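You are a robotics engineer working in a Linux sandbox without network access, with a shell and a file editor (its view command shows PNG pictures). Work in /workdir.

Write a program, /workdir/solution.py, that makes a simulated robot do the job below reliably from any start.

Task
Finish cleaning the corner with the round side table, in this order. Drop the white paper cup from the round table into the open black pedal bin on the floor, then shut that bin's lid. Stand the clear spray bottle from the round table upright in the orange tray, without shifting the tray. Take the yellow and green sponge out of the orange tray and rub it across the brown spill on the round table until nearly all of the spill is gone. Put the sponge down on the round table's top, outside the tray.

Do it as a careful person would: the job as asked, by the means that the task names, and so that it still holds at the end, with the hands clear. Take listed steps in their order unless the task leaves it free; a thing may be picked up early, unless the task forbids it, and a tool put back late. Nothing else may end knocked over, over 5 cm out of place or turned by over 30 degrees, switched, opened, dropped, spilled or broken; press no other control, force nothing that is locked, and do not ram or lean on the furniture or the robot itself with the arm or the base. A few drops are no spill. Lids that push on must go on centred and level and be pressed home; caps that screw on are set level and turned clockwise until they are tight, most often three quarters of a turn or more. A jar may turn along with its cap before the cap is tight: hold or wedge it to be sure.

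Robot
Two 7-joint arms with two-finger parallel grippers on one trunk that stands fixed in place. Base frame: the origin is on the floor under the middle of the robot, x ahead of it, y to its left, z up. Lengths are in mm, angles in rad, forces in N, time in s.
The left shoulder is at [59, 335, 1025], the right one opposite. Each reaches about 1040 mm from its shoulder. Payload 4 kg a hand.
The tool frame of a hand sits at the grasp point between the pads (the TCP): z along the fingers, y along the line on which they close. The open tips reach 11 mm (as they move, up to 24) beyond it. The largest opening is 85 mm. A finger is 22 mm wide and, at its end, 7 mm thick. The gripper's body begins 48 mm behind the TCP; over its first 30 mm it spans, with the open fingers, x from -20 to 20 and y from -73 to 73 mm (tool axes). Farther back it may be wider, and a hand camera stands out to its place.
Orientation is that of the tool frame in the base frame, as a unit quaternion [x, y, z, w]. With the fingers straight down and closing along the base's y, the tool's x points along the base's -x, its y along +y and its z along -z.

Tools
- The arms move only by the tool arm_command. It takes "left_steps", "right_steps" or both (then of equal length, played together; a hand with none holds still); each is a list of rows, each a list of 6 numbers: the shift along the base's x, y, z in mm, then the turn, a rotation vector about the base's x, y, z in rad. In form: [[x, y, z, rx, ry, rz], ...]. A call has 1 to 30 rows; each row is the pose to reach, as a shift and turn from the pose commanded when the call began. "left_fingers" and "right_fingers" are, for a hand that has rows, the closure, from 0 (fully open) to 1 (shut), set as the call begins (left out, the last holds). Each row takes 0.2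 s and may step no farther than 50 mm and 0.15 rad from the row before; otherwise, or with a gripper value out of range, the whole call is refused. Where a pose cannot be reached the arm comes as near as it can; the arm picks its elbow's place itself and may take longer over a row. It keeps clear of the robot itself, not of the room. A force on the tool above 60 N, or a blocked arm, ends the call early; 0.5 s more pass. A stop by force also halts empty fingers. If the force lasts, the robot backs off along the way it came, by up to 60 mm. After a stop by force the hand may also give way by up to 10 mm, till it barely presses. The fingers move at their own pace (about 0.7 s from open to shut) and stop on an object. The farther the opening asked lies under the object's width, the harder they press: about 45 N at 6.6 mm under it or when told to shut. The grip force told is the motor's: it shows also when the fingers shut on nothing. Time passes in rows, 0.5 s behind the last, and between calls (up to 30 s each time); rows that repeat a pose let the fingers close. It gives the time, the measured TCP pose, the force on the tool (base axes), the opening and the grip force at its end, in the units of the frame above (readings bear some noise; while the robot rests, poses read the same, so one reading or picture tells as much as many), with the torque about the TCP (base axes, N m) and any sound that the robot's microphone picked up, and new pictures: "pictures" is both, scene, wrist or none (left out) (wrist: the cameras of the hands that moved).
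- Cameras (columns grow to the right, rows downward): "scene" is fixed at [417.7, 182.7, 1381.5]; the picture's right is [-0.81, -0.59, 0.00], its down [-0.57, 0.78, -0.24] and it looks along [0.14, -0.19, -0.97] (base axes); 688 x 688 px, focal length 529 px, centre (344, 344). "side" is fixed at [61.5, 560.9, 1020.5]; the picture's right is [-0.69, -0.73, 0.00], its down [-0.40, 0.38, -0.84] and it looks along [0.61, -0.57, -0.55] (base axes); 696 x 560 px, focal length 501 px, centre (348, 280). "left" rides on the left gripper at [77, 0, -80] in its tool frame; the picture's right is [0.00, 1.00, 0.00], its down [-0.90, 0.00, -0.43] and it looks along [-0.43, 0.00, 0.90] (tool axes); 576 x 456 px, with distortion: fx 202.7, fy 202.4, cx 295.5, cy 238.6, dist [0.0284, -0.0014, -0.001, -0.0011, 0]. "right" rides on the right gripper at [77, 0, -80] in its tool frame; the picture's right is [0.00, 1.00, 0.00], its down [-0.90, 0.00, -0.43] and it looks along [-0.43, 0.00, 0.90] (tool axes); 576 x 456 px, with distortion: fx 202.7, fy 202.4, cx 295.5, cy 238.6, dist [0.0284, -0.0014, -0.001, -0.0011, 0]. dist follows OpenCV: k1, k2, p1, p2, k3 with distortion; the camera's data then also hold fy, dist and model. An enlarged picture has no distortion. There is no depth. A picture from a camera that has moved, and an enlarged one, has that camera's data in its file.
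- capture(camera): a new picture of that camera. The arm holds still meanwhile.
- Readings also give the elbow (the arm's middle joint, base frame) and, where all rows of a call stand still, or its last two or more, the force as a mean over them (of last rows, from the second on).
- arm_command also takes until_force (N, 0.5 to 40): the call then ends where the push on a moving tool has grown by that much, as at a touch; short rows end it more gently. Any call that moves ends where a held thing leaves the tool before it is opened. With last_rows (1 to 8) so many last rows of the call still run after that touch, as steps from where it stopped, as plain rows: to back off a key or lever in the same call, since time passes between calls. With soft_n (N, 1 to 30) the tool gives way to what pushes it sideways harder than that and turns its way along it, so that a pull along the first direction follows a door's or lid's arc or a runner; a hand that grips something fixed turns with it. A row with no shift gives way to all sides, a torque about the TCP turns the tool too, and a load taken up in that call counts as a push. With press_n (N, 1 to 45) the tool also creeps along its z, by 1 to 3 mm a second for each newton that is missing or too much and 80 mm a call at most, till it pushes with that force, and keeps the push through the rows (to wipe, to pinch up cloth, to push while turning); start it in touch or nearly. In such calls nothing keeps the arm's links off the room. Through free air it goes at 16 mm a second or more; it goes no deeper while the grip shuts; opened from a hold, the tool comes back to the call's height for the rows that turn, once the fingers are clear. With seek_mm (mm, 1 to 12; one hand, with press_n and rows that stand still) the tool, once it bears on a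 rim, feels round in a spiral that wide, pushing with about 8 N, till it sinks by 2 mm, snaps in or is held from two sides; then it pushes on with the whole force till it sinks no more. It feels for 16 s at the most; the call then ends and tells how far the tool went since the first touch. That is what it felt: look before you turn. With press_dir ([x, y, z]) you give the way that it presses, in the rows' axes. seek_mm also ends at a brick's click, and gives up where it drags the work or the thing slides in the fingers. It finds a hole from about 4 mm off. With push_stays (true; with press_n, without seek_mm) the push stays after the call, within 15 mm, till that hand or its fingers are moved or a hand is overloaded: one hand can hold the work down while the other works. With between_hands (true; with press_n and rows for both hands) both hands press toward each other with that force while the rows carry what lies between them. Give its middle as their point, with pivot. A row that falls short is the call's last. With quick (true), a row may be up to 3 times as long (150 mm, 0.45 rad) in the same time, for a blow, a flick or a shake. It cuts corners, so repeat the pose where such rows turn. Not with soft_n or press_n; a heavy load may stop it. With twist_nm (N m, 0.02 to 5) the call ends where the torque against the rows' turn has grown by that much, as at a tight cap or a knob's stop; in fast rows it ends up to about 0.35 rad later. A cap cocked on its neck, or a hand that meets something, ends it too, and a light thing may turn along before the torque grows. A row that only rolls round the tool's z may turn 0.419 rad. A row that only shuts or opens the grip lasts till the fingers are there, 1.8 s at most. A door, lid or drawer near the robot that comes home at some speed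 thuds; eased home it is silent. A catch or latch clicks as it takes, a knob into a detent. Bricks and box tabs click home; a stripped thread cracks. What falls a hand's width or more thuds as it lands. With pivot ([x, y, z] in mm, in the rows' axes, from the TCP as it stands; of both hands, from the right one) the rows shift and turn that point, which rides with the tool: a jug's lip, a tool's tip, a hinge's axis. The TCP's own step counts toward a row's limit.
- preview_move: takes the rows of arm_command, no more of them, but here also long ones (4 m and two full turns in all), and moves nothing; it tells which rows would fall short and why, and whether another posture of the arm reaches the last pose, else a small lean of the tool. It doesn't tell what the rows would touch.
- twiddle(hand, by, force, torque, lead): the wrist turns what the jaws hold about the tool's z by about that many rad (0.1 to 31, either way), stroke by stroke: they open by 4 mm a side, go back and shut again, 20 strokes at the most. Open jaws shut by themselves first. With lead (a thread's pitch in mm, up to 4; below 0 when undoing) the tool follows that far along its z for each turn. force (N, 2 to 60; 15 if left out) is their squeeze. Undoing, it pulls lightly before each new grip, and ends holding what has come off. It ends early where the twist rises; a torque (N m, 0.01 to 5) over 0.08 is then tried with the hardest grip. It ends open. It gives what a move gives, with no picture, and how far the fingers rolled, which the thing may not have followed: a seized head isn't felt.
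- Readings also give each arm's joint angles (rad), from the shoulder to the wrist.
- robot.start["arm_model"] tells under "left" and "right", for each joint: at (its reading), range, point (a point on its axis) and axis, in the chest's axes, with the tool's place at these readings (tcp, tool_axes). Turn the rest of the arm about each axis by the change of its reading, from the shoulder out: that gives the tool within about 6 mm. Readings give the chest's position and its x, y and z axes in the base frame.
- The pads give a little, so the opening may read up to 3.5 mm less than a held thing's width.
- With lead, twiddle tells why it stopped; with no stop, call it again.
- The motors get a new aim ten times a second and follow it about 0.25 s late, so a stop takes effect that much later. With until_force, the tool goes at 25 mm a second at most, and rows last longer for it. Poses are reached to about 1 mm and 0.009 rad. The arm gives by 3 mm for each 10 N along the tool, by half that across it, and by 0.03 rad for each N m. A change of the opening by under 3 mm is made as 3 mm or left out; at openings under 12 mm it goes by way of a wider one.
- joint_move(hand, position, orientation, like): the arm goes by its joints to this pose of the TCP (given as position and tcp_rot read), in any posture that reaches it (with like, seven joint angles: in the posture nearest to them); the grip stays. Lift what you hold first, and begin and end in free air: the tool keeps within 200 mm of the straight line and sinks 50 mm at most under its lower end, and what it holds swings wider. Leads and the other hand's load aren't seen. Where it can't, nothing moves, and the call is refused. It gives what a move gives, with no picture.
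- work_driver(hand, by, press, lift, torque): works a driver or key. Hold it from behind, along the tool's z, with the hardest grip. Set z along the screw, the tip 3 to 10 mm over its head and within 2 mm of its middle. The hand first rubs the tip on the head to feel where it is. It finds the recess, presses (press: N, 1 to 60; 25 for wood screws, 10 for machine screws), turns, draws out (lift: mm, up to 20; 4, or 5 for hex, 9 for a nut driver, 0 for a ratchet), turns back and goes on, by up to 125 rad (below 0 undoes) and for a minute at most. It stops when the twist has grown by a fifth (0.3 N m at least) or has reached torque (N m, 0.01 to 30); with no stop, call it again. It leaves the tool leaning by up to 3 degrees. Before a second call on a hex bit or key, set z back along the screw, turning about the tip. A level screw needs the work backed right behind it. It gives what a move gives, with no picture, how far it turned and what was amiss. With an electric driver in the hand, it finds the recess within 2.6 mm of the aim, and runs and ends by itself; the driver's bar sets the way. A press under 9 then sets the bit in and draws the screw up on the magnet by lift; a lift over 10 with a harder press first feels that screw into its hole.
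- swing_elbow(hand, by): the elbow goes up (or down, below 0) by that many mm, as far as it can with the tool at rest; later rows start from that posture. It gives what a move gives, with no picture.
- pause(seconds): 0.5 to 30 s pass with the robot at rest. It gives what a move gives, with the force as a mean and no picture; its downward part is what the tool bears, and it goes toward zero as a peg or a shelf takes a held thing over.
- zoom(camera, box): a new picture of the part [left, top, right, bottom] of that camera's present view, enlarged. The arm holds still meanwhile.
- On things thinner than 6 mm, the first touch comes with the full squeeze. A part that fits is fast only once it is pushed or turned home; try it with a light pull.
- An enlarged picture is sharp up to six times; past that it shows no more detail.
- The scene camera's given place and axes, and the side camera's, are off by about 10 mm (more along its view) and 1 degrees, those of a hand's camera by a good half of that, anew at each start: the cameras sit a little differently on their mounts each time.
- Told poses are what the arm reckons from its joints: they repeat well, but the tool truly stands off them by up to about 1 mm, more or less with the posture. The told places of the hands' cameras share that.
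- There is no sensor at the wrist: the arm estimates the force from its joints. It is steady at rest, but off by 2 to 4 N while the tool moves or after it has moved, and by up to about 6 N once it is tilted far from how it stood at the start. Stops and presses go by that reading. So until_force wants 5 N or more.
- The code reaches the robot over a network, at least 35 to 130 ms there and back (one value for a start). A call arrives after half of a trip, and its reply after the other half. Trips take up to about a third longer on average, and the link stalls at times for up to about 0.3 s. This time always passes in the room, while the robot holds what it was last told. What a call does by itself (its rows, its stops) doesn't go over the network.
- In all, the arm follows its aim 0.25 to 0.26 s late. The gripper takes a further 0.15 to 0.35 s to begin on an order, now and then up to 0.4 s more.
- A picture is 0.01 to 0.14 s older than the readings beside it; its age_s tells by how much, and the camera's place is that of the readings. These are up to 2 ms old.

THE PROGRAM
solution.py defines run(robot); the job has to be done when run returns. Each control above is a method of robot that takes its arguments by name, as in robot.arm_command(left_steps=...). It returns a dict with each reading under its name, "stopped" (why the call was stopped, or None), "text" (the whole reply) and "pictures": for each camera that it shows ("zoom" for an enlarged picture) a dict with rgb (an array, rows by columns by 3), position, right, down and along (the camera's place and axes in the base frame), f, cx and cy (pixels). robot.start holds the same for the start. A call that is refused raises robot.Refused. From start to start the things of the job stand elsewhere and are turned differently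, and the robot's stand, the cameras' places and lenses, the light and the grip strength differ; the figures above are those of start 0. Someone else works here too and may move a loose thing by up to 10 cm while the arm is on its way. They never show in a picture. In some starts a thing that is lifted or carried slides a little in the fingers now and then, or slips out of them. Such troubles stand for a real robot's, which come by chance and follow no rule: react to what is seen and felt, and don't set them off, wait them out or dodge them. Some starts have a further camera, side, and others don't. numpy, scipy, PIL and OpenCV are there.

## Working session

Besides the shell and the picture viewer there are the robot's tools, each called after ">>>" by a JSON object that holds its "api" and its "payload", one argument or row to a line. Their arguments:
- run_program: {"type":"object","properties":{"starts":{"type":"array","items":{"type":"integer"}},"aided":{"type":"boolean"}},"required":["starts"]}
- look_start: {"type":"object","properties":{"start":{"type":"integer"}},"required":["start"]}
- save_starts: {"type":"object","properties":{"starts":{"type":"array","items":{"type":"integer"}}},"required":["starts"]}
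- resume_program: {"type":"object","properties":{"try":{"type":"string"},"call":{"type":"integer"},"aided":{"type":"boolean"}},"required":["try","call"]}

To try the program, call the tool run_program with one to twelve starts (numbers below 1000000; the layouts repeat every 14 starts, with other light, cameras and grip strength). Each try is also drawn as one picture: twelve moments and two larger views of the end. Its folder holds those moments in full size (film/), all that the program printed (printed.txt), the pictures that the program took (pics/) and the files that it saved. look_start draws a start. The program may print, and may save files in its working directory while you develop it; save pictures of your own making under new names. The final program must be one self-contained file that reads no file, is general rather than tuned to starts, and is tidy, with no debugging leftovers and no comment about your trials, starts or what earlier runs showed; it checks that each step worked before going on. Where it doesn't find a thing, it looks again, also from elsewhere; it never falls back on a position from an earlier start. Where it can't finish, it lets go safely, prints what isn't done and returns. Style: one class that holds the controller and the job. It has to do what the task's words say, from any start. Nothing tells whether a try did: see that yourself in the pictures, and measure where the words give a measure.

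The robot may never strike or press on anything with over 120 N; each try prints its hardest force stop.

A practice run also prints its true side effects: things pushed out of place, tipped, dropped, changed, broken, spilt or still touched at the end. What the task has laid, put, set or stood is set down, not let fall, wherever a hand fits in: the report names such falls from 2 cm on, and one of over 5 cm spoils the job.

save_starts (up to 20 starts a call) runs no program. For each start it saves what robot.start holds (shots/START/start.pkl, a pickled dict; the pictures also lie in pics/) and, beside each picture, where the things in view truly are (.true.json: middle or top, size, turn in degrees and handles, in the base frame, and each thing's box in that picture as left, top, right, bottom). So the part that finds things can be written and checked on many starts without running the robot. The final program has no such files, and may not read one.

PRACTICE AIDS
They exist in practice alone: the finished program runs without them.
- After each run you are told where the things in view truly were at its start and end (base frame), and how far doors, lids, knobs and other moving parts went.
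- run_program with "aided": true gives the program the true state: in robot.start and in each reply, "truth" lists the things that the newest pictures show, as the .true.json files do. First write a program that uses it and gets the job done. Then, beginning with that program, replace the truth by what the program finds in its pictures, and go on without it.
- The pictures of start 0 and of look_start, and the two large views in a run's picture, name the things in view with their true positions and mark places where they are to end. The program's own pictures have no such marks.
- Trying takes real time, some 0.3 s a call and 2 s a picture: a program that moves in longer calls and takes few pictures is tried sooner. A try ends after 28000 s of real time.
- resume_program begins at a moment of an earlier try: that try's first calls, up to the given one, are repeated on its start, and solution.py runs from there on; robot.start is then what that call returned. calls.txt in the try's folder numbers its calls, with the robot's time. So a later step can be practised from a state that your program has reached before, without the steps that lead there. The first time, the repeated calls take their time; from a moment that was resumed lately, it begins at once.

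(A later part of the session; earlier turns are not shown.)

```bash
cd /workdir && cat src/10_base.py src/15_see.py src/20_match.py src/22_things.py
```

```text
"""Clean the corner with the round side table: cup, bin lid, spray bottle, spill, sponge.

Lengths are in mm and angles in degrees; a pose is a pair (position, rotation matrix).
"""
import itertools

import cv2
import numpy as np
from scipy.optimize import least_squares
from scipy.spatial import KDTree
from scipy.spatial.transform import Rotation

UP = np.array([0.0, 0.0, 1.0])
OPEN, AJAR = 85.0, 36.0
REACH = (258.0, 716.0)          # shoulder to wrist, short of the ends of the elbow joint
REST_JOINTS = [-0.5, 0.5, -0.3, 2.2, 0.2, 0.4, 0.0]
MOUNT_ERRORS = {"scene": [10, 10, 15, 1, 1, 1], "left": [6, 6, 8, 0.6, 0.6, 0.6], "right": [6, 6, 8, 0.6, 0.6, 0.6]}

# Sizes of the things. Where they stand is always found in the pictures.
TABLE_HEIGHT, TABLE_RADIUS, INLAY_RADIUS, DESK_HEIGHT = 521.0, 279.0, 247.0, 760.0
TRAY_HALF, TRAY_HEIGHT, TRAY_FLOOR = np.array([135.0, 114.0]), 45.0, 3.0
TRAY_SLICES = [(44.0, 1.6, 19.5), (36.0, 1.6, 19.5), (2.0, 23.0, 15.0)]      # height, inset, corner radius
CUP_RADIUS, CUP_HEIGHT = 32.5, 70.0
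BOTTLE_RADIUS, BOTTLE_HEIGHT = 21.5, 185.0
SPONGE_HALF = np.array([45.0, 30.0, 16.0])
SPONGE_SLICES = [(16.0, 0.5, 7.0), (8.0, 0.0, 7.0)]
BIN_RADIUS, BIN_HEIGHT, HINGE_OUT = 128.0, 312.0, 139.0
LID_LENGTH, LID_THICKNESS = 269.0, 35.0


# ---------------------------------------------------------------- geometry

def heading(az):
    az = np.radians(az)
    return np.stack([np.cos(az), np.sin(az), np.zeros_like(az)], axis=-1)


def bearing(v):
    return float(np.degrees(np.arctan2(v[1], v[0])))


def wrap(angle, period=360.0):
    return (angle + period / 2) % period - period / 2


def turn(axis, angle):
    return Rotation.from_rotvec(np.radians(angle) * np.asarray(axis, float)).as_matrix()


def hand_axes(az, tilt):
    """Fingers leaning by tilt from straight down toward az, the camera on the far side."""
    return turn(UP, az) @ turn([0, 1, 0], -tilt) @ np.diag([1.0, -1.0, -1.0])


def shifted(pose, by):
    return pose[0] + by, pose[1]


def backed(pose, by):
    return pose[0] - by * pose[1][:, 2], pose[1]


def stacked(poses):
    return np.array([p for p, _ in poses]), np.array([a for _, a in poses])


def pose_gap(first, second):
    """The distance and the angle between two poses."""
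    angle = Rotation.from_matrix(first[1] @ second[1].T).magnitude()
    return np.linalg.norm(first[0] - second[0]), np.degrees(angle)


def sample_path(poses, step, angle_step=0.12):
    """Poses along the straight lines through the given ones, without the first."""
    out = []
    for (p, a), (q, b) in zip(poses, poses[1:]):
        spin = Rotation.from_matrix(b @ a.T).as_rotvec()
        count = int(max(np.linalg.norm(q - p) / step, np.linalg.norm(spin) / angle_step)) + 1
        t = np.arange(1, count + 1)[:, None] / count
        out += zip(p + t * (q - p), Rotation.from_rotvec(t * spin).as_matrix() @ a)
    return out


def rows_from(origin, poses):
    p, a = origin
    return [np.r_[q - p, Rotation.from_matrix(b @ a.T).as_rotvec()].tolist() for q, b in poses]


def corner_gap(*overhangs):
    """Signed distance to a block, from how far a point overhangs it along each axis."""
    outside = np.sqrt(sum(np.maximum(o, 0) ** 2 for o in overhangs))
    return outside + np.minimum(np.maximum.reduce(np.broadcast_arrays(*overhangs)), 0)


def oblong_gap(points, centre, yaw, half, rounding=0.0):
    """Signed distance, seen from above, to a rectangle with rounded corners."""
    d = points[..., :2] - centre[:2]
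    along, across = d @ heading(yaw)[:2], d @ heading(yaw + 90)[:2]
    return corner_gap(abs(along) - half[0] + rounding, abs(across) - half[1] + rounding) - rounding


def cylinder_gap(points, foot, axis, radius, low, high):
    d = points - foot
    h = d @ axis
    off = np.linalg.norm(d - h[..., None] * axis, axis=-1)
    return corner_gap(off - radius, np.maximum(low - h, h - high))


def lid_frame(mouth, az, angle):
    """The bin's hinge, the direction from it along the lid, and the lid's outward normal."""
    out, a = heading(az), np.radians(angle)
    return mouth + HINGE_OUT * out, np.sin(a) * UP - np.cos(a) * out, np.cos(a) * UP + np.sin(a) * out


def finger_tip(opening):
    """How far the tips reach beyond the grasp point."""
    return 24.0 - 13.0 * (opening / OPEN) ** 2


def hand_spheres(opening):
    """The gripper, its cameras and the wrist as rows of (x, y, z, radius) in the tool frame."""
    tip, half = finger_tip(opening), opening / 2
    balls = [(0, 0, -66, 18), (80, 0, -96, 21), (52, 0, -113, 9), (-46, 0, -95, 19), (-46, 0, -109, 19)]
    balls += [(62, y, -150, 24) for y in (-28, 0, 28)]
    balls += [(0, 0, z, 41) for z in range(-130, -311, -30)]
    for side in (-1, 1):
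        balls.append((0, side * 21, -70, 19))
        for x in (-1, 1):
            balls += [(5 * x, side * (half + 6), tip - back, 6) for back in (6, 16, 26, 36)]
            knuckle, root = np.array([half + 19, tip - 52]), np.array([48 + 0.16 * opening, -84])
            for y, z in np.linspace(knuckle, root, 3):
                balls.append((7 * x, side * y, z, 12))
            balls.append((10 * x, side * (half / 2 + 8), tip / 2 - 56, 9))
    return np.array(balls, float)


def rod_spheres(foot, axis, sections):
    return np.array([np.r_[foot + h * axis, radius] for h, radius in sections])


def sponge_spheres(centre, yaw):
    corners = itertools.product((-33, -11, 11, 33), (-18, 0, 18), (-4, 4))
    return np.array([np.r_[centre + turn(UP, yaw) @ c, 12.0] for c in corners])


def into_hand(spheres, pose):
    return np.c_[(spheres[:, :3] - pose[0]) @ pose[1], spheres[:, 3]]



# ---------------------------------------------------------------- pictures

def make_view(picture, camera):
    """A picture without lens distortion, with its pinhole model and a mask of its usable pixels."""
    rgb = np.asarray(picture["rgb"], np.uint8)
    free = np.ones(rgb.shape[:2], np.uint8)
    f, centre = picture["f"], np.array([picture["cx"], picture["cy"]]) - 0.5
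    if "dist" in picture:
        lens, pinhole = (np.array([[f, 0, centre[0]], [0, fy, centre[1]], [0, 0, 1]]) for fy in (picture["fy"], f))
        rgb, free = (cv2.undistort(image, lens, np.array(picture["dist"]), None, pinhole) for image in (rgb, free))
    free = cv2.erode(free, np.ones((11, 11), np.uint8), borderValue=0)
    return {"camera": camera, "f": f, "centre": centre, "origin": np.array(picture["position"], float),
            "axes": np.array([picture["right"], picture["down"], picture["along"]], float).T,
            "rgb": cv2.GaussianBlur(rgb.astype(np.float32), (0, 0), 0.7), "free": free, "fields": {}}


def remounted(view, mount):
    """The view with its camera shifted (mm) and turned (degrees) along its own axes."""
    return dict(view, origin=view["origin"] + view["axes"] @ mount[:3], axes=view["axes"] @ turn(mount[3:], 1))


def project(view, points):
    local = (points - view["origin"]) @ view["axes"]
    return view["centre"] + view["f"] * local[..., :2] / np.maximum(local[..., 2:], 1.0)


def on_level(view, pixels, z):
    """Where the rays through the pixels meet a level plane."""
    rays = np.c_[(pixels - view["centre"]) / view["f"], np.ones(len(pixels))] @ view["axes"].T
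    return view["origin"] + rays * (z - view["origin"][2]) / np.minimum(rays[:, 2:], -1e-3)


def sample(image, pixels):
    """The image's values at an array of pixel positions; 0 outside of it."""
    flat = pixels.reshape(-1, 2).astype(np.float32)
    grid = np.pad(flat, ((0, -len(flat) % 512), (0, 0))).reshape(-1, 512, 2)
    values = cv2.remap(image.astype(np.float32, copy=False), grid, None, cv2.INTER_LINEAR)
    return values.reshape(-1, *image.shape[2:])[:len(flat)].reshape(pixels.shape[:-1] + image.shape[2:])


def blank_out(view, spheres):
    """Take what the spheres hide out of the view's usable pixels."""
    rows, columns = np.mgrid[0:view["free"].shape[0]:4, 0:view["free"].shape[1]:4]
    rays = np.dstack([(columns - view["centre"][0]) / view["f"], (rows - view["centre"][1]) / view["f"], np.ones(rows.shape)])
    rays /= np.linalg.norm(rays, axis=-1, keepdims=True)
    local = (spheres[:, :3] - view["origin"]) @ view["axes"]
    grazing = np.sqrt(np.maximum((local ** 2).sum(axis=1) - spheres[:, 3] ** 2, 0))
    hidden = ((rays @ local.T > grazing) & (grazing > 0)).any(axis=-1).astype(np.uint8)
    hidden = cv2.resize(cv2.dilate(hidden, np.ones((3, 3), np.uint8)), view["free"].shape[::-1])
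    view["free"] = view["free"] * (1 - hidden)


def without_specks(mask, size):
    return cv2.morphologyEx(mask.astype(np.uint8), cv2.MORPH_OPEN, np.ones((size, size), np.uint8)) > 0


def outline(view, mask):
    """Usable pixels on the border of the largest patch of a mask."""
    doubled = cv2.resize(without_specks(mask, 3).astype(np.uint8), None, fx=2, fy=2, interpolation=cv2.INTER_NEAREST)
    contours = cv2.findContours(doubled, cv2.RETR_EXTERNAL, cv2.CHAIN_APPROX_NONE)[0]
    if not contours:
        return np.zeros((0, 2))
    pixels = max(contours, key=cv2.contourArea)[:, 0] / 2 - 0.25
    pixels = pixels[::len(pixels) // 300 + 1]
    return pixels[sample(view["free"], pixels) > 0.9]


def tray_outline(view):
    red, green, blue = view["rgb"].transpose(2, 0, 1)
    glow = np.where(red > 1.6 * blue, red - 1.3 * green, 0)
    return outline(view, glow > max(0.45 * np.percentile(glow, 99.3), 18))


def sponge_outline(view):
    red, green, blue = cv2.GaussianBlur(view["rgb"], (0, 0), 1.0).transpose(2, 0, 1)
    return outline(view, (green > 1.2 * red + 2) & (green > 1.1 * blue + 1) & (view["free"] > 0))


def block_misfit(view, pixels, centre, yaw, half, slices):
    """How far outside of a block's silhouette each pixel lies, in mm."""
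    return np.min([oblong_gap(on_level(view, pixels, centre[2] + h), centre, yaw, half - inset, rounding)
                   for h, inset, rounding in slices], axis=0)


def fit_block(view, pixels, z, half, slices):
    """The (centre, yaw) of the block with this outline, or None if it is another shape or too little of it."""
    if len(pixels) < 40:
        return None
    points = on_level(view, pixels, z + slices[0][0])
    (x, y), _, angle = cv2.minAreaRect(points[:, :2].astype(np.float32))
    fits = [least_squares(lambda p: block_misfit(view, pixels, np.r_[p[:2], z], p[2], half, slices),
                          [x, y, yaw], loss="cauchy", f_scale=1.5) for yaw in (angle, angle + 90)]
    fit = min(fits, key=lambda fit: fit.cost)
    centre = np.r_[fit.x[:2], z]
    close = abs(fit.fun) < 3 + 1.5 * np.linalg.norm(centre - view["origin"]) / view["f"]
    sectors = np.unique(np.arctan2(*(points[close] - centre).T[:2]) // (np.pi / 8))
    return (centre, wrap(fit.x[2], 180)) if len(sectors) >= 9 and close.mean() > 0.5 else None


def inlay_outline(view, table):
    """Pixels where the table's pale inlay meets its brown border."""
    radii = INLAY_RADIUS + np.arange(-28.0, 29.0)
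    spokes = np.array([heading(az) for az in range(0, 360, 2)])
    pixels = project(view, table + spokes[:, None] * radii[:, None])
    rgb = sample(view["rgb"], pixels) + 8
    fall = np.log(rgb[:, :-4, 1:].sum(-1) / rgb[:, 4:, 1:].sum(-1))
    rows, at = np.arange(len(spokes)), np.clip(fall.argmax(axis=1) + 2, 6, len(radii) - 7)
    inner, outer = rgb[rows, at - 6], rgb[rows, at + 6]
    good = (outer[:, 0] / outer[:, 2] > 1.3 * inner[:, 0] / inner[:, 2]) & (inner[:, 0] < 1.25 * inner[:, 1])
    good &= (outer[:, 0] < 0.8 * inner[:, 0]) & (sample(view["free"], pixels[rows, at]) > 0.9)
    step = rgb[..., 1][rows[:, None], at[:, None] + np.arange(-5, 6)]
    middle = at - 5.5 + np.clip((step - step[:, -1:]) / np.maximum(step[:, :1] - step[:, -1:], 1), 0, 1).sum(axis=1)
    return project(view, table + spokes * (radii[0] + middle)[:, None])[good]


# ---------------------------------------------------------------- matching shapes to pictures

def edge_field(view):
    """Edge strength and direction as doubled-angle vectors, sharp and then ever more spread out."""
    if "edges" not in view["fields"]:
        tone = np.log(view["rgb"] + 12)
        gx, gy = cv2.Scharr(tone, -1, 1, 0) / 32, cv2.Scharr(tone, -1, 0, 1) / 32
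        field = cv2.GaussianBlur(np.dstack([(gx * gx - gy * gy).sum(-1), 2 * (gx * gy).sum(-1)]), (0, 0), 0.7)
        size = np.linalg.norm(field, axis=-1, keepdims=True)
        floor = 0.0008 + 4 * np.median(size[view["free"] > 0])
        field *= view["free"][..., None] / (size + floor)
        levels = [field] + [cv2.GaussianBlur(field, (0, 0), blur) * gain for blur, gain in ((2, 1.3), (4, 2), (8, 3))]
        view["fields"]["edges"] = np.hstack(levels)
    return view["fields"]["edges"]


def edge_match(view, lines, spread):
    """How well each row of lines, given as (rows, lines, points, 3), lies on edges; spread is the slack in mm."""
    pixels = project(view, lines)
    middles, spans = (pixels[:, :, 1:] + pixels[:, :, :-1]) / 2, np.diff(pixels, axis=2)
    depth = np.maximum((lines[:, :1, :1] - view["origin"]) @ view["axes"][:, 2], 30)
    level = np.clip(np.round(np.log2(view["f"] * spread / depth)), 0, 3)
    usable = sample(view["free"], middles)
    middles[..., 0] += level * view["free"].shape[1]
    field = sample(edge_field(view), middles)
    dx, dy = spans[..., 0], spans[..., 1]
    match = (field[..., 0] * (dy * dy - dx * dx) - 2 * field[..., 1] * dx * dy) / (dx * dx + dy * dy + 1e-6)
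    return (usable * np.minimum(match, 1)).mean(axis=(1, 2)) / (0.25 + 0.75 * usable.mean(axis=(1, 2)))


def square_to(axes):
    """Two unit vectors square to each axis and to each other."""
    first = np.cross(axes, [0.31, 0.83, 0.05])
    first /= np.linalg.norm(first, axis=-1, keepdims=True)
    return first, np.cross(axes, first)


def ring(feet, axes, height, radius, count=32):
    """For each foot and axis, one closed line round the axis."""
    first, second = square_to(axes)
    a = np.linspace(0, 2 * np.pi, count + 1)[:, None]
    spokes = np.cos(a) * first[..., None, :] + np.sin(a) * second[..., None, :]
    return ((feet + height * axes)[:, None] + radius * spokes)[:, None]


def disc_outline(view, middles, normals, back, front, count):
    """The line that bounds a thick disc in the view; back and front are (height, radius) of its two rims."""
    low, high = (ring(middles, normals, *rim, count) for rim in (back, front))
    rim_in_sight = ((low - middles[:, None, None]) * (view["origin"] - low)).sum(axis=-1, keepdims=True) > 0
    front_in_sight = ((view["origin"] - middles) * normals).sum(axis=-1) > 0
    return np.where(rim_in_sight == front_in_sight[:, None, None, None], low, high)


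def facing(view, feet, axes):
    """The camera's height along each axis, its distance from it, and the directions to it and aside."""
    offset = view["origin"] - feet
    height = (offset * axes).sum(axis=-1, keepdims=True)
    distance = np.linalg.norm(offset - height * axes, axis=-1, keepdims=True) + 1e-6
    toward = (offset - height * axes) / distance
    return height, distance, toward, np.cross(axes, toward)


def flanks(view, feet, axes, low, high, count):
    """The two lines that bound a cone in the view; low and high are (height, radius)."""
    height, distance, toward, aside = facing(view, feet, axes)
    cosine = np.clip((low[1] + (height - low[0]) * (high[1] - low[1]) / (high[0] - low[0])) / distance, -1, 1)
    spokes = np.stack([cosine * toward + side * np.sqrt(1 - cosine ** 2) * aside for side in (-1, 1)], axis=1)
    heights, radii = np.linspace(low, high, count + 1).T[..., None]
    return feet[:, None, None] + heights * axes[..., None, None, :] + radii * spokes[:, :, None]


def near_arc(view, feet, axes, height, radius, count):
    """The part of a ring that faces the camera."""
    _, _, toward, aside = facing(view, feet, axes)
    a = np.linspace(-1.2, 1.2, count + 1)[:, None]
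    return ((feet + height * axes)[:, None] + radius * (np.cos(a) * toward[:, None] + np.sin(a) * aside[:, None]))[:, None]


def share(view, points, colour):
    """For each row of points, the part of those in sight that have a colour."""
    pixels = project(view, points).reshape(len(points), -1, 2)
    usable = sample(view["free"], pixels)
    return (colour(*np.moveaxis(sample(view["rgb"], pixels) + 4, -1, 0)) * usable).sum(axis=1) / (usable.sum(axis=1) + 0.3)


def grid(*ranges):
    return np.stack(np.meshgrid(*ranges, indexing="ij"), axis=-1).reshape(-1, len(ranges)).astype(float)


def spots(centre, radius, step):
    """Grid points within a circle, as (x, y)."""
    offsets = grid(*[np.arange(-radius, radius + 1, step)] * 2)
    return centre[:2] + offsets[np.linalg.norm(offsets, axis=1) <= radius]


def level_map(half, step):
    """The points of a level square round the origin, and the shape of the picture that they make."""
    steps = np.arange(-half, half, step)
    return grid(steps, steps, [0]), (len(steps), len(steps))


def best_match(score, guesses, steps):
    """The (score, parameters) of the best guess, after the most promising few are refined on ever finer grids."""
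    steps = np.array(steps, float)
    values = np.concatenate([score(part, 0.6 * steps[0]) for part in np.array_split(guesses, len(guesses) // 2000 + 1)])
    seeds = []
    for _ in range(12):
        seeds.append(guesses[np.argmax(values)])
        values[(abs(guesses - seeds[-1]) < 2.5 * steps).all(axis=1)] = -np.inf
    offsets = grid(*[(0, -1, 1)] * len(steps)) * steps
    for scale in (0.6, 0.45, 0.3, 0.2, 0.15, 0.1, 0.06):
        trials = np.array(seeds)[:, None] + scale * offsets
        values = score(trials.reshape(-1, len(steps)), 0.6 * scale * steps[0]).reshape(len(seeds), -1)
        seeds = trials[np.arange(len(seeds)), values.argmax(axis=1)]
    return values.max(), seeds[values.max(axis=1).argmax()]


def is_tan(red, green, blue):
    return (red > 1.05 * green) & (red < 1.7 * green) & (blue < 0.85 * green)


def is_brown(red, green, blue):
    return (red > 1.25 * green) & (red > 1.5 * blue) & (red < 3 * green)


def is_pale(red, green, blue):
    return (green > 55) & (abs(red - green) < 0.2 * green) & (abs(blue - green) < 0.16 * green)


def is_black(red, green, blue):
    return np.maximum(red, green) < 30


def table_match(view, places, spread):
    """The top's brown border."""
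    tops = np.c_[places, np.full(len(places), TABLE_HEIGHT)]
    edges = sum(edge_match(view, ring(tops, UP, 0, radius, 64), spread) for radius in (INLAY_RADIUS, TABLE_RADIUS))
    return (edges + share(view, ring(tops, UP, 0, (INLAY_RADIUS + TABLE_RADIUS) / 2, 64), is_brown)) / 3


def desk_match(view, lines, spread, table):
    """The desk top's front edge; lines are rows of (distance from the table's middle, direction)."""
    away = heading(lines[:, 1])
    middles = np.r_[table[:2], DESK_HEIGHT] + lines[:, :1] * away
    points = middles[:, None] + np.linspace(-280, 280, 29)[:, None] * np.cross(UP, away)[:, None]
    return edge_match(view, points[:, None], spread)


def mouth_match(view, places, spread):
    """The bin's black, round top."""
    mouths = np.c_[places, np.full(len(places), BIN_HEIGHT)]
    inside = np.concatenate([ring(mouths, UP, 0, radius, 12) for radius in (60, 115)], axis=1)
    return 0.6 * edge_match(view, ring(mouths, UP, 0, BIN_RADIUS - 4, 48), spread) + 0.4 * share(view, inside, is_black)


def lid_match(view, bins, spread):
    """The raised black lid; bins are rows of (x, y, direction of the hinge, lid angle)."""
    hinges, along, normals = lid_frame(np.c_[bins[:, :2], np.full(len(bins), BIN_HEIGHT)], bins[:, 2], bins[:, 3:])
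    middles = hinges + HINGE_OUT * along
    inside = np.concatenate([ring(middles, normals, 8, radius, 12) for radius in (60, 115)], axis=1)
    border = disc_outline(view, middles, normals, (1.5, BIN_RADIUS), (14.5, BIN_RADIUS - 3.3), 48)
    return 0.6 * edge_match(view, border, spread) + 0.4 * share(view, inside, is_black)


def bin_match(view, bins, spread):
    return (mouth_match(view, bins[:, :2], spread) + lid_match(view, bins, spread)) / 2


def cup_match(view, feet, axes, spread):
    """The round rim and the tan inside."""
    rim = edge_match(view, ring(feet, axes, CUP_HEIGHT - 1, CUP_RADIUS - 1), spread)
    return 0.7 * rim + 0.3 * share(view, ring(feet, axes, CUP_HEIGHT - 1, CUP_RADIUS - 7, 16), is_tan)


def bottle_match(view, feet, axes, spread):
    """The body's flanks and foot, the liquid's level, the collar and the pale head; flanks that run on count against it."""
    body, radius = ((4, BOTTLE_RADIUS), (108, BOTTLE_RADIUS)), BOTTLE_RADIUS
    parts = [(0.28, flanks(view, feet, axes, *body, 12)), (0.14, near_arc(view, feet, axes, 1, radius - 1, 8)),
             (0.12, ring(feet, axes, 87, radius - 1.5, 16)), (0.1, flanks(view, feet, axes, (131, 15), (147, 15), 3)),
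             (0.08, near_arc(view, feet, axes, 131, 15, 8)), (0.08, near_arc(view, feet, axes, 147, 14.5, 8))]
    edges = sum(weight * edge_match(view, lines, spread) for weight, lines in parts)
    running_on = edge_match(view, flanks(view, feet, axes, (-70, radius), (-25, radius), 4), spread)
    head = feet[:, None] + np.arange(135.0, 175, 6)[:, None] * axes[..., None, :]
    return edges - 0.1 * np.maximum(running_on, 0) + 0.2 * share(view, head, is_pale)


def together(match, views, *known):
    """A score that is the mean of a match over several views."""
    return lambda guesses, spread: np.mean([match(view, guesses, spread, *known) for view in views], axis=0)
```

```bash
cd /workdir && cat src/30_arm.py
```

```text
class CornerCleaner:
    """Drives the two arms, keeps track of what stands where, and does the job."""

    def __init__(self, robot):
        self.robot = robot
        self.state = robot.start
        self.table = None       # middle of its top
        self.desk = None        # (a point on its front edge, direction away from us)
        self.bin = None         # (middle of its mouth, direction of the hinge, lid angle)
        self.tray = None        # (middle of its foot, yaw)
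        self.cup = None         # (middle of its foot, axis)
        self.bottle = None      # (middle of its foot, axis)
        self.sponge = None      # (middle, yaw)
        self.spill = None       # points of the table's top that it covered at first
        self.remains = None     # those that it still covers
        self.mounts = {}        # camera: the shift and turn that put its told pose right
        self.load = {"left": None, "right": None}       # spheres in the tool frame
        self.taken_at = {}      # hand: the pose in which it took its load
        self.arms = {}
        for hand, model in robot.start["arm_model"].items():
            joints = np.array(model["point"]) + robot.start["chest position"]
            tcp = np.array(model["tcp"]) + robot.start["chest position"]
            links = np.diff([joints[1], joints[3], joints[5], tcp], axis=0)
            self.arms[hand] = (joints[1], *np.linalg.norm(links, axis=1))

    # ------------------------------------------------------------ arm control

    def pose(self, hand):
        return (np.array(self.state[hand + "_position"]),
                Rotation.from_quat(self.state[hand + "_tcp_rot"]).as_matrix())

    def opening(self, hand):
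        return self.state[hand + "_grip_width"]

    def body(self, hand):
        """The hand and its load as spheres in the tool frame."""
        spheres = hand_spheres(self.opening(hand))
        return spheres if self.load[hand] is None else np.vstack([spheres, self.load[hand]])

    def radial(self, hand, point):
        """The direction from the shoulder to a point."""
        return bearing(point - self.arms[hand][0])

    def command(self, hand, rows, **options):
        self.state = self.robot.arm_command(**{hand + "_steps": rows}, **options)
        return self.state["stopped"] is None

    def follow(self, hand, poses, step=35.0, **options):
        """Go through the poses in straight lines; False if the arm stopped or fell short."""
        samples = sample_path([self.pose(hand)] + list(poses), step)
        for first in range(0, len(samples), 30):
            if not self.command(hand, rows_from(self.pose(hand), samples[first:first + 30]), **options):
                return False
        return np.linalg.norm(self.pose(hand)[0] - samples[-1][0]) < 12

    def grip(self, hand, opening):
        if abs(self.opening(hand) - opening) > 2:
            self.command(hand, [[0.0] * 6], **{hand + "_fingers": float(1 - opening / OPEN)})

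    def previews(self, hand, poses):
        rows = rows_from(self.pose(hand), sample_path([self.pose(hand)] + list(poses), 150.0, 0.4))
        return "fall short" not in self.robot.preview_move(**{hand + "_steps": rows[:30]})["text"]

    @staticmethod
    def rest_pose(hand):
        return np.array([370.0, 400.0 if hand == "left" else -400.0, 840.0]), hand_axes(0, 0)

    def take_rest_posture(self, hand):
        position, axes = self.rest_pose(hand)
        self.state = self.robot.joint_move(hand=hand, position=position.tolist(), like=REST_JOINTS,
                                           orientation=Rotation.from_matrix(axes).as_quat().tolist())

    def wake(self, hand):
        """Draw the hand back from wherever it starts and bring its camera to the far side."""
        position, axes = self.pose(hand)
        rest = self.rest_pose(hand)[0]
        self.follow(hand, [(np.r_[position[:2], max(position[2], rest[2])], axes), (rest, axes)])
        self.take_rest_posture(hand)
        self.grip(hand, OPEN)
        return np.linalg.norm(self.pose(hand)[0] - rest) < 30

    def rest(self, hand):
        """Park the hand out of the overhead camera's way and undo the drift of its joints."""
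        rest = self.rest_pose(hand)
        if np.linalg.norm(self.pose(hand)[0] - rest[0]) > 15:
            self.travel(hand, rest) or self.travel(hand, (rest[0], self.pose(hand)[1]))
        drift = np.abs(np.array(self.state[hand + "_joint angles"]) - REST_JOINTS).max()
        if drift > 0.7 and self.pose(hand)[0][2] > rest[0][2] - 20:
            self.take_rest_posture(hand)

    # ------------------------------------------------------------ room to move

    def lid_frame(self, angle):
        return lid_frame(*self.bin[:2], angle)

    def obstacles(self, points):
        """Signed distance from the points to each thing that is known and not in a hand."""
        gaps = {}
        if self.table is not None:
            gaps["table"] = cylinder_gap(points, self.table, UP, TABLE_RADIUS, -80, 0)
        if self.tray is not None:
            height = points[..., 2] - self.tray[0][2]
            inset = -oblong_gap(points, *self.tray, TRAY_HALF, 20)
            wall = np.clip(23 - 0.22 * height, 13, 23)
            gaps["tray"] = corner_gap(np.maximum(-inset, inset - wall), height - TRAY_HEIGHT)
        if self.desk is not None:
            edge, away = self.desk
            depth, above = (points - edge) @ away, points[..., 2] - edge[2]
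            beside_table = TABLE_RADIUS + 15 - np.linalg.norm((points - self.table)[..., :2], axis=-1)
            gaps["desk"] = np.minimum.reduce([corner_gap(-depth, np.maximum(above, -28 - above)),
                                              corner_gap(20 - depth, np.maximum(above, -84 - above)),
                                              corner_gap(20 - depth, above, beside_table),
                                              corner_gap(160 - depth, above)])
        if self.bin is not None:
            mouth, az, angle = self.bin
            hinge, along, normal = self.lid_frame(angle)
            gaps["bin"] = cylinder_gap(points, mouth, UP, BIN_RADIUS, -BIN_HEIGHT, 5)
            gaps["lid"] = cylinder_gap(points, hinge + HINGE_OUT * along, normal, BIN_RADIUS + 2, 0, 28)
            gaps["behind the bin"] = 115 - (points - hinge) @ heading(az)
        if self.cup is not None:
            gaps["cup"] = cylinder_gap(points, *self.cup, CUP_RADIUS, 0, CUP_HEIGHT)
        if self.bottle is not None:
            gaps["bottle"] = cylinder_gap(points, *self.bottle, BOTTLE_RADIUS, 0, 125)
            gaps["trigger"] = cylinder_gap(points, *self.bottle, 36, 121, BOTTLE_HEIGHT)
        if self.sponge is not None:
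            gaps["sponge"] = corner_gap(oblong_gap(points, *self.sponge, SPONGE_HALF, 8),
                                        points[..., 2] - self.sponge[0][2] - SPONGE_HALF[2])
        return gaps

    def strain(self, hand, positions, axes):
        """0 where the arm reaches with ease, elbow up; 1 and more at the ends of its joints."""
        shoulder, upper, fore, tool = self.arms[hand]
        wrist = positions - tool * axes[..., 2]
        span = np.linalg.norm(wrist - shoulder, axis=-1, keepdims=True)
        line = (wrist - shoulder) / span
        lift = UP - line * line[..., 2:]
        lift /= np.linalg.norm(lift, axis=-1, keepdims=True)
        part = (span ** 2 + upper ** 2 - fore ** 2) / (2 * span)
        elbow = shoulder + part * line + np.sqrt(np.maximum(upper ** 2 - part ** 2, 0)) * lift
        bend = np.arccos(np.clip(((wrist - elbow) * axes[..., 2]).sum(-1) / fore, -1, 1))
        span = span[..., 0]
        worst = np.maximum.reduce([(REACH[0] - span) / 20, (span - REACH[1]) / 12, (bend - 2.0) / 0.25])
        return np.maximum(worst + 1, 0) ** 2

    def clearances(self, poses, spheres):
        """For each obstacle, the gap to the spheres of the tool frame at each pose."""
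        positions, axes = stacked(poses)
        points = positions[:, None] + spheres[:, :3] @ axes.transpose(0, 2, 1)
        return {name: (gap - spheres[:, 3]).min(axis=1) for name, gap in self.obstacles(points).items()}

    def crowding(self, hand, poses, spheres, wanted=None, usual=25.0):
        """A cost for each pose: 0 with the wanted room all round, inf if it touches or is out of reach."""
        strain = self.strain(hand, *stacked(poses))
        cost = np.where(strain < 1.5, 0.3 * strain, np.inf)
        for name, gap in self.clearances(poses, spheres).items():
            room = (wanted or {}).get(name, usual)
            if room is not None:
                cost += np.where(gap < 2.0, np.inf, (np.maximum(room - gap, 0) / room) ** 2)
        return cost

    def load_centre(self, hand):
        return self.load[hand][:, :3].mean(axis=0)

    def over_floor(self, hand, positions, axes):
        """For each pose, from 0 to 1, how surely a load that slipped out would land on the floor."""
        if self.load[hand] is None:
            return np.zeros(len(positions))
        places = (positions + axes @ self.load_centre(hand))[:, :2]
        off_table = np.linalg.norm(places - self.table[:2], axis=1) - TABLE_RADIUS
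        off_bin = np.linalg.norm(places - self.bin[0][:2], axis=1) - BIN_RADIUS
        return np.clip(1 + np.minimum(off_table, off_bin) / 50, 0, 1)

    def ways(self, hand, start, goal):
        """Straight and roundabout ways between two poses, short and safe ones first."""
        ways = [[goal]]
        for rise, draw in itertools.product((0, 20, 45, 70, 100, 140, 200), (0, -60, 50, 110, 180)):
            first, last = (p + rise * UP - draw * heading(self.radial(hand, p)) for p, _ in (start, goal))
            level = max(first[2], last[2])
            routes = [(first, goal[0]), (start[0], last), (first, last),
                      (np.r_[first[:2], level], np.r_[last[:2], level])]
            turns = [(start[1], goal[1]), (start[1], start[1]), (goal[1], goal[1])]
            ways += [[(p, a), (q, b), goal] for (p, q), (a, b) in itertools.product(routes, turns)]

        def effort(way):
            positions, axes = stacked([start] + sample_path([start] + way, 40.0, 0.15))
            wrists = positions - 150 * axes[..., 2]
            steps = np.linalg.norm(np.diff([positions, wrists], axis=1), axis=-1).mean(axis=0)
            return steps @ (1 + 2 * self.over_floor(hand, positions, axes)[1:]) + 150 * self.strain(hand, positions, axes).max()

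        return sorted(ways, key=effort)

    def way_out(self, hand, pose, spheres):
        """Short steps from a pose in a tight place, each toward where there is more room."""
        steps, path = 10 * grid(*[(0, 1, -1)] * 3), [pose]
        while len(path) < 20:
            best = np.argmin(self.crowding(hand, [shifted(path[-1], step) for step in steps], spheres, usual=45.0))
            if best == 0:
                break
            path.append(shifted(path[-1], steps[best]))
        return path

    def clear_ways(self, hand, goal):
        """Ways to a pose that keep hand and load off the room, the narrow ones last."""
        start, spheres = self.pose(hand), self.body(hand)
        ends = self.clearances([start, goal], spheres)

        def shortfall(way):
            samples = sample_path([start] + way, 15.0, 0.08)
            from_start, from_goal = (np.linalg.norm(stacked(samples)[0] - p, axis=1) for p, _ in (start, goal))
            worst = 0.0
            for name, gap in self.clearances(samples, spheres).items():
                room = np.minimum(ends[name][0] + 0.15 * from_start, ends[name][1] + 0.15 * from_goal)
                worst = max(worst, np.max((np.minimum(room, 22.0) - gap) / np.clip(room, 8.0, 22.0)))
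            return worst

        narrow = []
        for winding in (False, True):
            out, back = (self.way_out(hand, pose, spheres) if winding else [pose] for pose in (start, goal))
            for middle in self.ways(hand, out[-1], back[-1]):
                way = out[1:] + middle + back[-2::-1]
                lack = shortfall(way)
                if lack <= 0.25:
                    yield way
                elif lack <= 0.7:
                    narrow.append((lack, way))
        yield from (way for _, way in sorted(narrow, key=lambda pair: pair[0]))

    def travel(self, hand, goal, step=35.0):
        """Go to a pose by the first clear way that the arm can take."""
        for way in itertools.islice(self.clear_ways(hand, goal), 24):
            if self.previews(hand, way):
                return self.follow(hand, way, step)
        return False

    # ------------------------------------------------------------ picking up and setting down

    def holds(self, hand):
        return self.state[hand + "_grasp_force"] > 0.9

    def still_holds(self, hand):
        """A thing that slides in the fingers eases the grip for a moment, so feel twice."""
        if not self.holds(hand):
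            self.state = self.robot.pause(seconds=1.0)
        if not self.holds(hand):
            self.load[hand] = None
        return self.load[hand] is not None

    def rated(self, hand, grasps, costs, wanted, retreat, opening=OPEN):
        """The grasps and their costs, raised where there is little room on the way in."""
        spheres = hand_spheres(opening)
        total = np.array(costs, float) + self.crowding(hand, grasps, spheres, wanted)
        for distance in (25, 55, 90, 130):
            total += self.crowding(hand, [retreat(g, distance) for g in grasps], spheres, wanted) / 3
        return grasps, total

    def close_in(self, hand, find, plan, retreat, opening=OPEN):
        """Bring the open hand round a thing, looking again at each stage and starting over if it moved."""
        stages = (130, 70, 35, 0)
        self.grip(hand, opening)
        reached, choice = 0, None
        for _ in range(12):
            grasps, costs = plan(hand)
            if np.isinf(costs.min()):
                break
            if choice is None or costs[choice] > costs.min() + 0.5:
                choice = int(np.argmin(costs))
            if reached:
                off, turned = pose_gap(self.pose(hand), retreat(grasps[choice], stages[reached - 1]))
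                if off > (25, 18, 12, 8)[reached - 1] or turned > 20:
                    self.back_off(hand, retreat, 70 - stages[reached - 1])
                    reached, choice = 0, int(np.argmin(costs))
            if reached == len(stages):
                return True
            aim = retreat(grasps[choice], stages[reached])
            arrived = self.follow(hand, [aim], 14.0, until_force=12) if reached else self.travel(hand, aim)
            reached += 1
            if not (arrived and (find(hand) or reached > 2)):       # close up, the hand may hide or shade it
                break
        if reached:
            self.back_off(hand, retreat, 90 - stages[reached - 1])
        return False

    def back_off(self, hand, retreat, distance):
        if distance > 0:
            self.follow(hand, [retreat(self.pose(hand), distance)], 20.0)

    def pick_up(self, hand, openings, spheres):
        """Shut the fingers on a thing in steps, lifting a little after each."""
        self.taken_at[hand] = self.pose(hand)
        self.load[hand] = into_hand(spheres, self.pose(hand))
        for opening in openings:
            self.grip(hand, opening)
            self.follow(hand, [shifted(self.pose(hand), 12 / len(openings) * UP)], 8.0)
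        return self.still_holds(hand)

    def carry(self, hand, goal):
        for _ in range(8):
            arrived = self.travel(hand, goal, 22.0)
            if not self.still_holds(hand):
                return False
            if arrived:
                return True
        return False

    def lower(self, hand, depth, force=5.0):
        """Go down until hand or load bears on something; False if it met nothing."""
        bottom = shifted(self.pose(hand), -depth * UP)
        for _ in range(3):
            if self.follow(hand, [bottom], 8.0, until_force=force):
                return False
            if "force" in (self.state["stopped"] or ""):
                break
        return True

    def let_go(self, hand, retreat):
        self.grip(hand, OPEN)
        self.load[hand] = None
        self.back_off(hand, retreat, 90)

    def withdraw(self, hand, retreat):
        """Put back what the hand may still hold, open it and park it."""
        if self.load[hand] is not None:
            self.carry(hand, shifted(self.taken_at[hand], 12 * UP))
            self.lower(hand, max(self.pose(hand)[0][2] - self.taken_at[hand][0][2], 0) + 8)
        if self.opening(hand) < OPEN - 5:
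            self.let_go(hand, retreat)
        self.rest(hand)
        return True
```

```bash
cd /workdir && cat src/35_find.py
```

```text
    # ------------------------------------------------------------ looking

    def picture(self, hand, around):
        """A hand camera's picture, or else the overhead one's, enlarged round a point if one is given."""
        if hand or around is None:
            return self.robot.capture(camera=hand or "scene")["pictures"][hand or "scene"]
        whole = make_view(self.robot.start["pictures"]["scene"], "scene")
        half = 330 * whole["f"] / ((around - whole["origin"]) @ whole["axes"][:, 2])
        size = np.array(whole["free"].shape[::-1])
        middle = np.clip(project(whole, around + 40 * UP), 0, size)
        box = np.clip([middle - half, middle + half], 0, size).astype(int).ravel().tolist()
        return self.robot.zoom(camera="scene", box=box)["pictures"]["zoom"]

    def look(self, hand=None, around=None):
        """A new view, with the hands and what they hold masked out."""
        camera = hand or "scene"
        view = remounted(make_view(self.picture(hand, around), camera), self.mounts[camera])
        for arm in self.arms:
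            (position, axes), spheres = self.pose(arm), self.body(arm)
            blank_out(view, np.c_[position + spheres[:, :3] @ axes.T, spheres[:, 3] + 2])
        return view

    def lookouts(self, hand, target):
        """Two poses from which a hand's camera looks down on a point."""
        sides = np.array([-25, 25] if hand == "left" else [25, -25])
        return [(target - 300 * heading(az) + 310 * UP, hand_axes(az, 32)) for az in self.radial(hand, target) + sides]

    def seek(self, find, target=None):
        """Look for a thing from overhead and, failing that, from the free hands in several places."""
        if find():
            return True
        for hand in self.arms:
            if self.load[hand] is None:
                poses = self.lookouts(hand, self.table if target is None else target)
                found = any(self.travel(hand, pose) and find(hand) for pose in poses)
                self.rest(hand)
                if found:
                    return True
        return find()

    # ------------------------------------------------------------ the furniture

    def find_table(self, hand=None):
        """A first estimate of the tray and of the table round it."""
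        view = self.look(hand)
        tray = fit_block(view, tray_outline(view), TABLE_HEIGHT, TRAY_HALF, TRAY_SLICES)
        if tray is None:
            return False
        score, place = best_match(together(table_match, [view]), spots(tray[0], 230, 12), (12, 12))
        if score > 0.25:
            self.tray, self.table = tray, np.r_[place, TABLE_HEIGHT]
        return score > 0.25

    def calibrate(self, views):
        """Fit table, tray and camera mounts so that all views agree; False if they don't."""
        sights = []
        for view in views:
            place = best_match(together(table_match, [view]), spots(self.table, 60, 12), (12, 12))[1]
            sights.append((view, tray_outline(view)[::3], inlay_outline(view, np.r_[place, TABLE_HEIGHT])[::2]))
        errors = np.array(list(MOUNT_ERRORS.values()))

        def unpack(x):
            return (np.r_[x[:2], TABLE_HEIGHT], (np.r_[x[2:4], TABLE_HEIGHT], x[4]),
                    dict(zip(MOUNT_ERRORS, x[5:].reshape(errors.shape) * errors)))

        def misfits(x):
            table, tray, mounts = unpack(x)
            parts = []
            for told, tray_pixels, inlay_pixels in sights:
                view = remounted(told, mounts[told["camera"]])
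                parts += [block_misfit(view, tray_pixels, *tray, TRAY_HALF, TRAY_SLICES),
                          np.linalg.norm(on_level(view, inlay_pixels, TABLE_HEIGHT) - table, axis=1) - INLAY_RADIUS]
            return np.concatenate(parts)

        def residuals(x):
            mm = misfits(x)
            return np.r_[np.sign(mm) * np.sqrt(np.log1p(mm ** 2 / 4.5)), x[5:]]

        first = np.r_[self.table[:2], self.tray[0][:2], self.tray[1], np.zeros(errors.size)]
        fit = least_squares(residuals, first, x_scale=np.r_[[10] * 4, 2, np.ones(errors.size)])
        self.table, self.tray, self.mounts = unpack(fit.x)
        return np.mean(abs(misfits(fit.x)) < 4) > 0.85

    def survey(self):
        """Look at the table from overhead and from both hands; find the furniture and the cameras' mounts."""
        self.mounts = {camera: np.zeros(6) for camera in MOUNT_ERRORS}
        self.desk = self.bin = self.cup = self.bottle = self.sponge = None
        if not self.seek(self.find_table, np.array([REACH[1], 0.0, TABLE_HEIGHT])):
            return False
        views = [self.look(around=self.table), self.look()]
        for hand in self.arms:
            views += [self.look(hand) for pose in self.lookouts(hand, self.table) if self.travel(hand, pose)]
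            self.rest(hand)
        if not self.calibrate(views):
            return False
        views = [remounted(view, self.mounts[view["camera"]]) for view in views]
        lines = grid(np.arange(-200, 400, 8), np.arange(-100, 101, 2))
        score, (distance, az) = best_match(together(desk_match, views, self.table), lines, (8, 2))
        if score > 0.3:
            self.desk = (np.r_[self.table[:2], DESK_HEIGHT] + distance * heading(az), heading(az))
        if not (self.place_bin(views[1:]) or self.seek(self.find_bin, self.table / 2 + 260 * UP)):
            return False
        self.cup, self.bottle, self.sponge = (next(filter(None, map(locate, views)), None)
                                              for locate in (self.cup_in, self.bottle_in, self.sponge_in))
        return True

    def place_bin(self, views):
        """Find the bin and its lid; a lid that was up and is no longer there counts as shut."""
        known = self.bin is not None
        guesses = spots(self.bin[0], 140, 14) if known else spots(self.table, 900, 14)
        score, (x, y) = best_match(together(mouth_match, views), guesses, (14, 14))
        if score < 0.62:
            return False
        directions = self.bin[1] + np.arange(-24, 25, 4) if known else np.arange(0, 360, 4)
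        guesses = grid([x], [y], directions, np.arange(82, 111, 4))
        found = best_match(together(bin_match, views), guesses, (10, 10, 4, 4))[1]
        if together(lid_match, views)(found[None], 1.0)[0] > 0.62:
            self.bin = (np.r_[found[:2], BIN_HEIGHT], found[2], found[3])
        elif known and views[0]["camera"] == "scene":
            self.bin = (self.bin[0], self.bin[1], 0.0)
        else:
            return False
        return True

    def find_bin(self, hand=None):
        return self.place_bin([self.look(hand)])

    def place_tray(self, view):
        """Whether the view shows the tray; its place is fitted anew if it has moved."""
        pixels = tray_outline(view)
        misfit = block_misfit(view, pixels, *self.tray, TRAY_HALF, TRAY_SLICES)
        if np.sum(abs(misfit) < 6) > 20 and np.mean(misfit > 6) < 0.1:
            return True
        found = fit_block(view, pixels, TABLE_HEIGHT, TRAY_HALF, TRAY_SLICES)
        self.tray = found or self.tray
        return found is not None

    def find_tray(self, hand=None):
        return self.place_tray(self.look(hand, self.table))

    # ------------------------------------------------------------ the loose things

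    def support(self, places):
        """The points of the table's top, or of the tray's floor, at these places."""
        return np.c_[places, TABLE_HEIGHT + TRAY_FLOOR * (oblong_gap(places, *self.tray, TRAY_HALF) < 0)]

    def standing(self, view, match, last, least):
        """The (foot, axis) of an upright thing anywhere on the table, with a bias to where it last was."""
        def score(places, spread):
            stayed = last is not None and np.linalg.norm(places - last[0][:2], axis=1) < 15
            return match(view, self.support(places), UP, spread) + 0.13 * stayed

        value, place = best_match(score, spots(self.table, TABLE_RADIUS, 6), (6, 6))
        return (self.support(place[None])[0], UP) if value > least else None

    def cup_in(self, view):
        return self.standing(view, cup_match, self.cup, 0.82)

    def bottle_in(self, view):
        return self.standing(view, bottle_match, self.bottle, 0.65)

    def sponge_in(self, view):
        middle = TABLE_HEIGHT + TRAY_FLOOR / 2 + SPONGE_HALF[2]
        found = fit_block(view, sponge_outline(view), middle, SPONGE_HALF[:2], SPONGE_SLICES)
        return found and (self.support(found[0][None, :2])[0] + SPONGE_HALF[2] * UP, found[1])

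    def find_loose(self, wanted, hand):
        """Look for one loose thing, and note on the way if another known one has been moved."""
        view = self.look(hand, self.table)
        self.place_tray(view)
        seen = False
        for name, locate in (("cup", self.cup_in), ("bottle", self.bottle_in), ("sponge", self.sponge_in)):
            last = getattr(self, name)
            found = locate(view) if name == wanted or last is not None else None
            if found is not None and (name == wanted or np.linalg.norm(found[0] - last[0]) > 25):
                setattr(self, name, found)
                seen |= name == wanted
        return seen

    def find_cup(self, hand=None):
        return self.find_loose("cup", hand)

    def find_bottle(self, hand=None):
        return self.find_loose("bottle", hand)

    def find_sponge(self, hand=None):
        return self.find_loose("sponge", hand)

    def cup_in_bin(self, hand=None):
        """Whether a patch of paper shows through the bin's mouth."""
        view = self.look(hand, self.bin[0])
        offsets, shape = level_map(105, 3)
        pixels, radii = project(view, self.bin[0] + offsets), np.linalg.norm(offsets, axis=1)
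        red, green, blue = sample(view["rgb"], pixels).T + 4
        paper = ((radii < 96) & (red > 70)) | ((radii < 104) & is_tan(red, green, blue) & (red > 18))
        return without_specks((paper & (sample(view["free"], pixels) > 0.9)).reshape(shape), 4).sum() > 50

    def find_spill(self, hand=None):
        """Note where the spill lies; what of it was left before and can't be seen now stays noted."""
        view = self.look(hand, self.table)
        offsets, shape = level_map(INLAY_RADIUS, 2.5)
        pixels = project(view, self.table + offsets)
        red, green, blue = sample(view["rgb"], pixels).T + 2
        seen = (np.linalg.norm(offsets, axis=1) < INLAY_RADIUS - 4) & (sample(view["free"], pixels) > 0.9)
        seen &= (red > 0.85 * green) & (red < 1.4 * green) & (green > 15)
        if seen.sum() < 2000:
            return False
        yellow = np.log(green / blue)
        stained = without_specks((seen & (yellow > np.percentile(yellow[seen], 30) + 0.21)).reshape(shape), 3)
        if self.spill is None:
            count, labels, stats, _ = cv2.connectedComponentsWithStats(stained.astype(np.uint8))
            if count < 2 or stats[1:, cv2.CC_STAT_AREA].max() < 300:
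                return False
            stained = labels == 1 + np.argmax(stats[1:, cv2.CC_STAT_AREA])
            self.spill = self.remains = self.table + offsets[stained.ravel()]
        else:
            points = self.table + offsets
            near = KDTree(self.spill).query(points, distance_upper_bound=15)[0] < 15
            was_left = KDTree(self.remains).query(points, distance_upper_bound=1)[0] < 1
            self.remains = points[(stained.ravel() & near) | (was_left & ~seen)]
        return True
```

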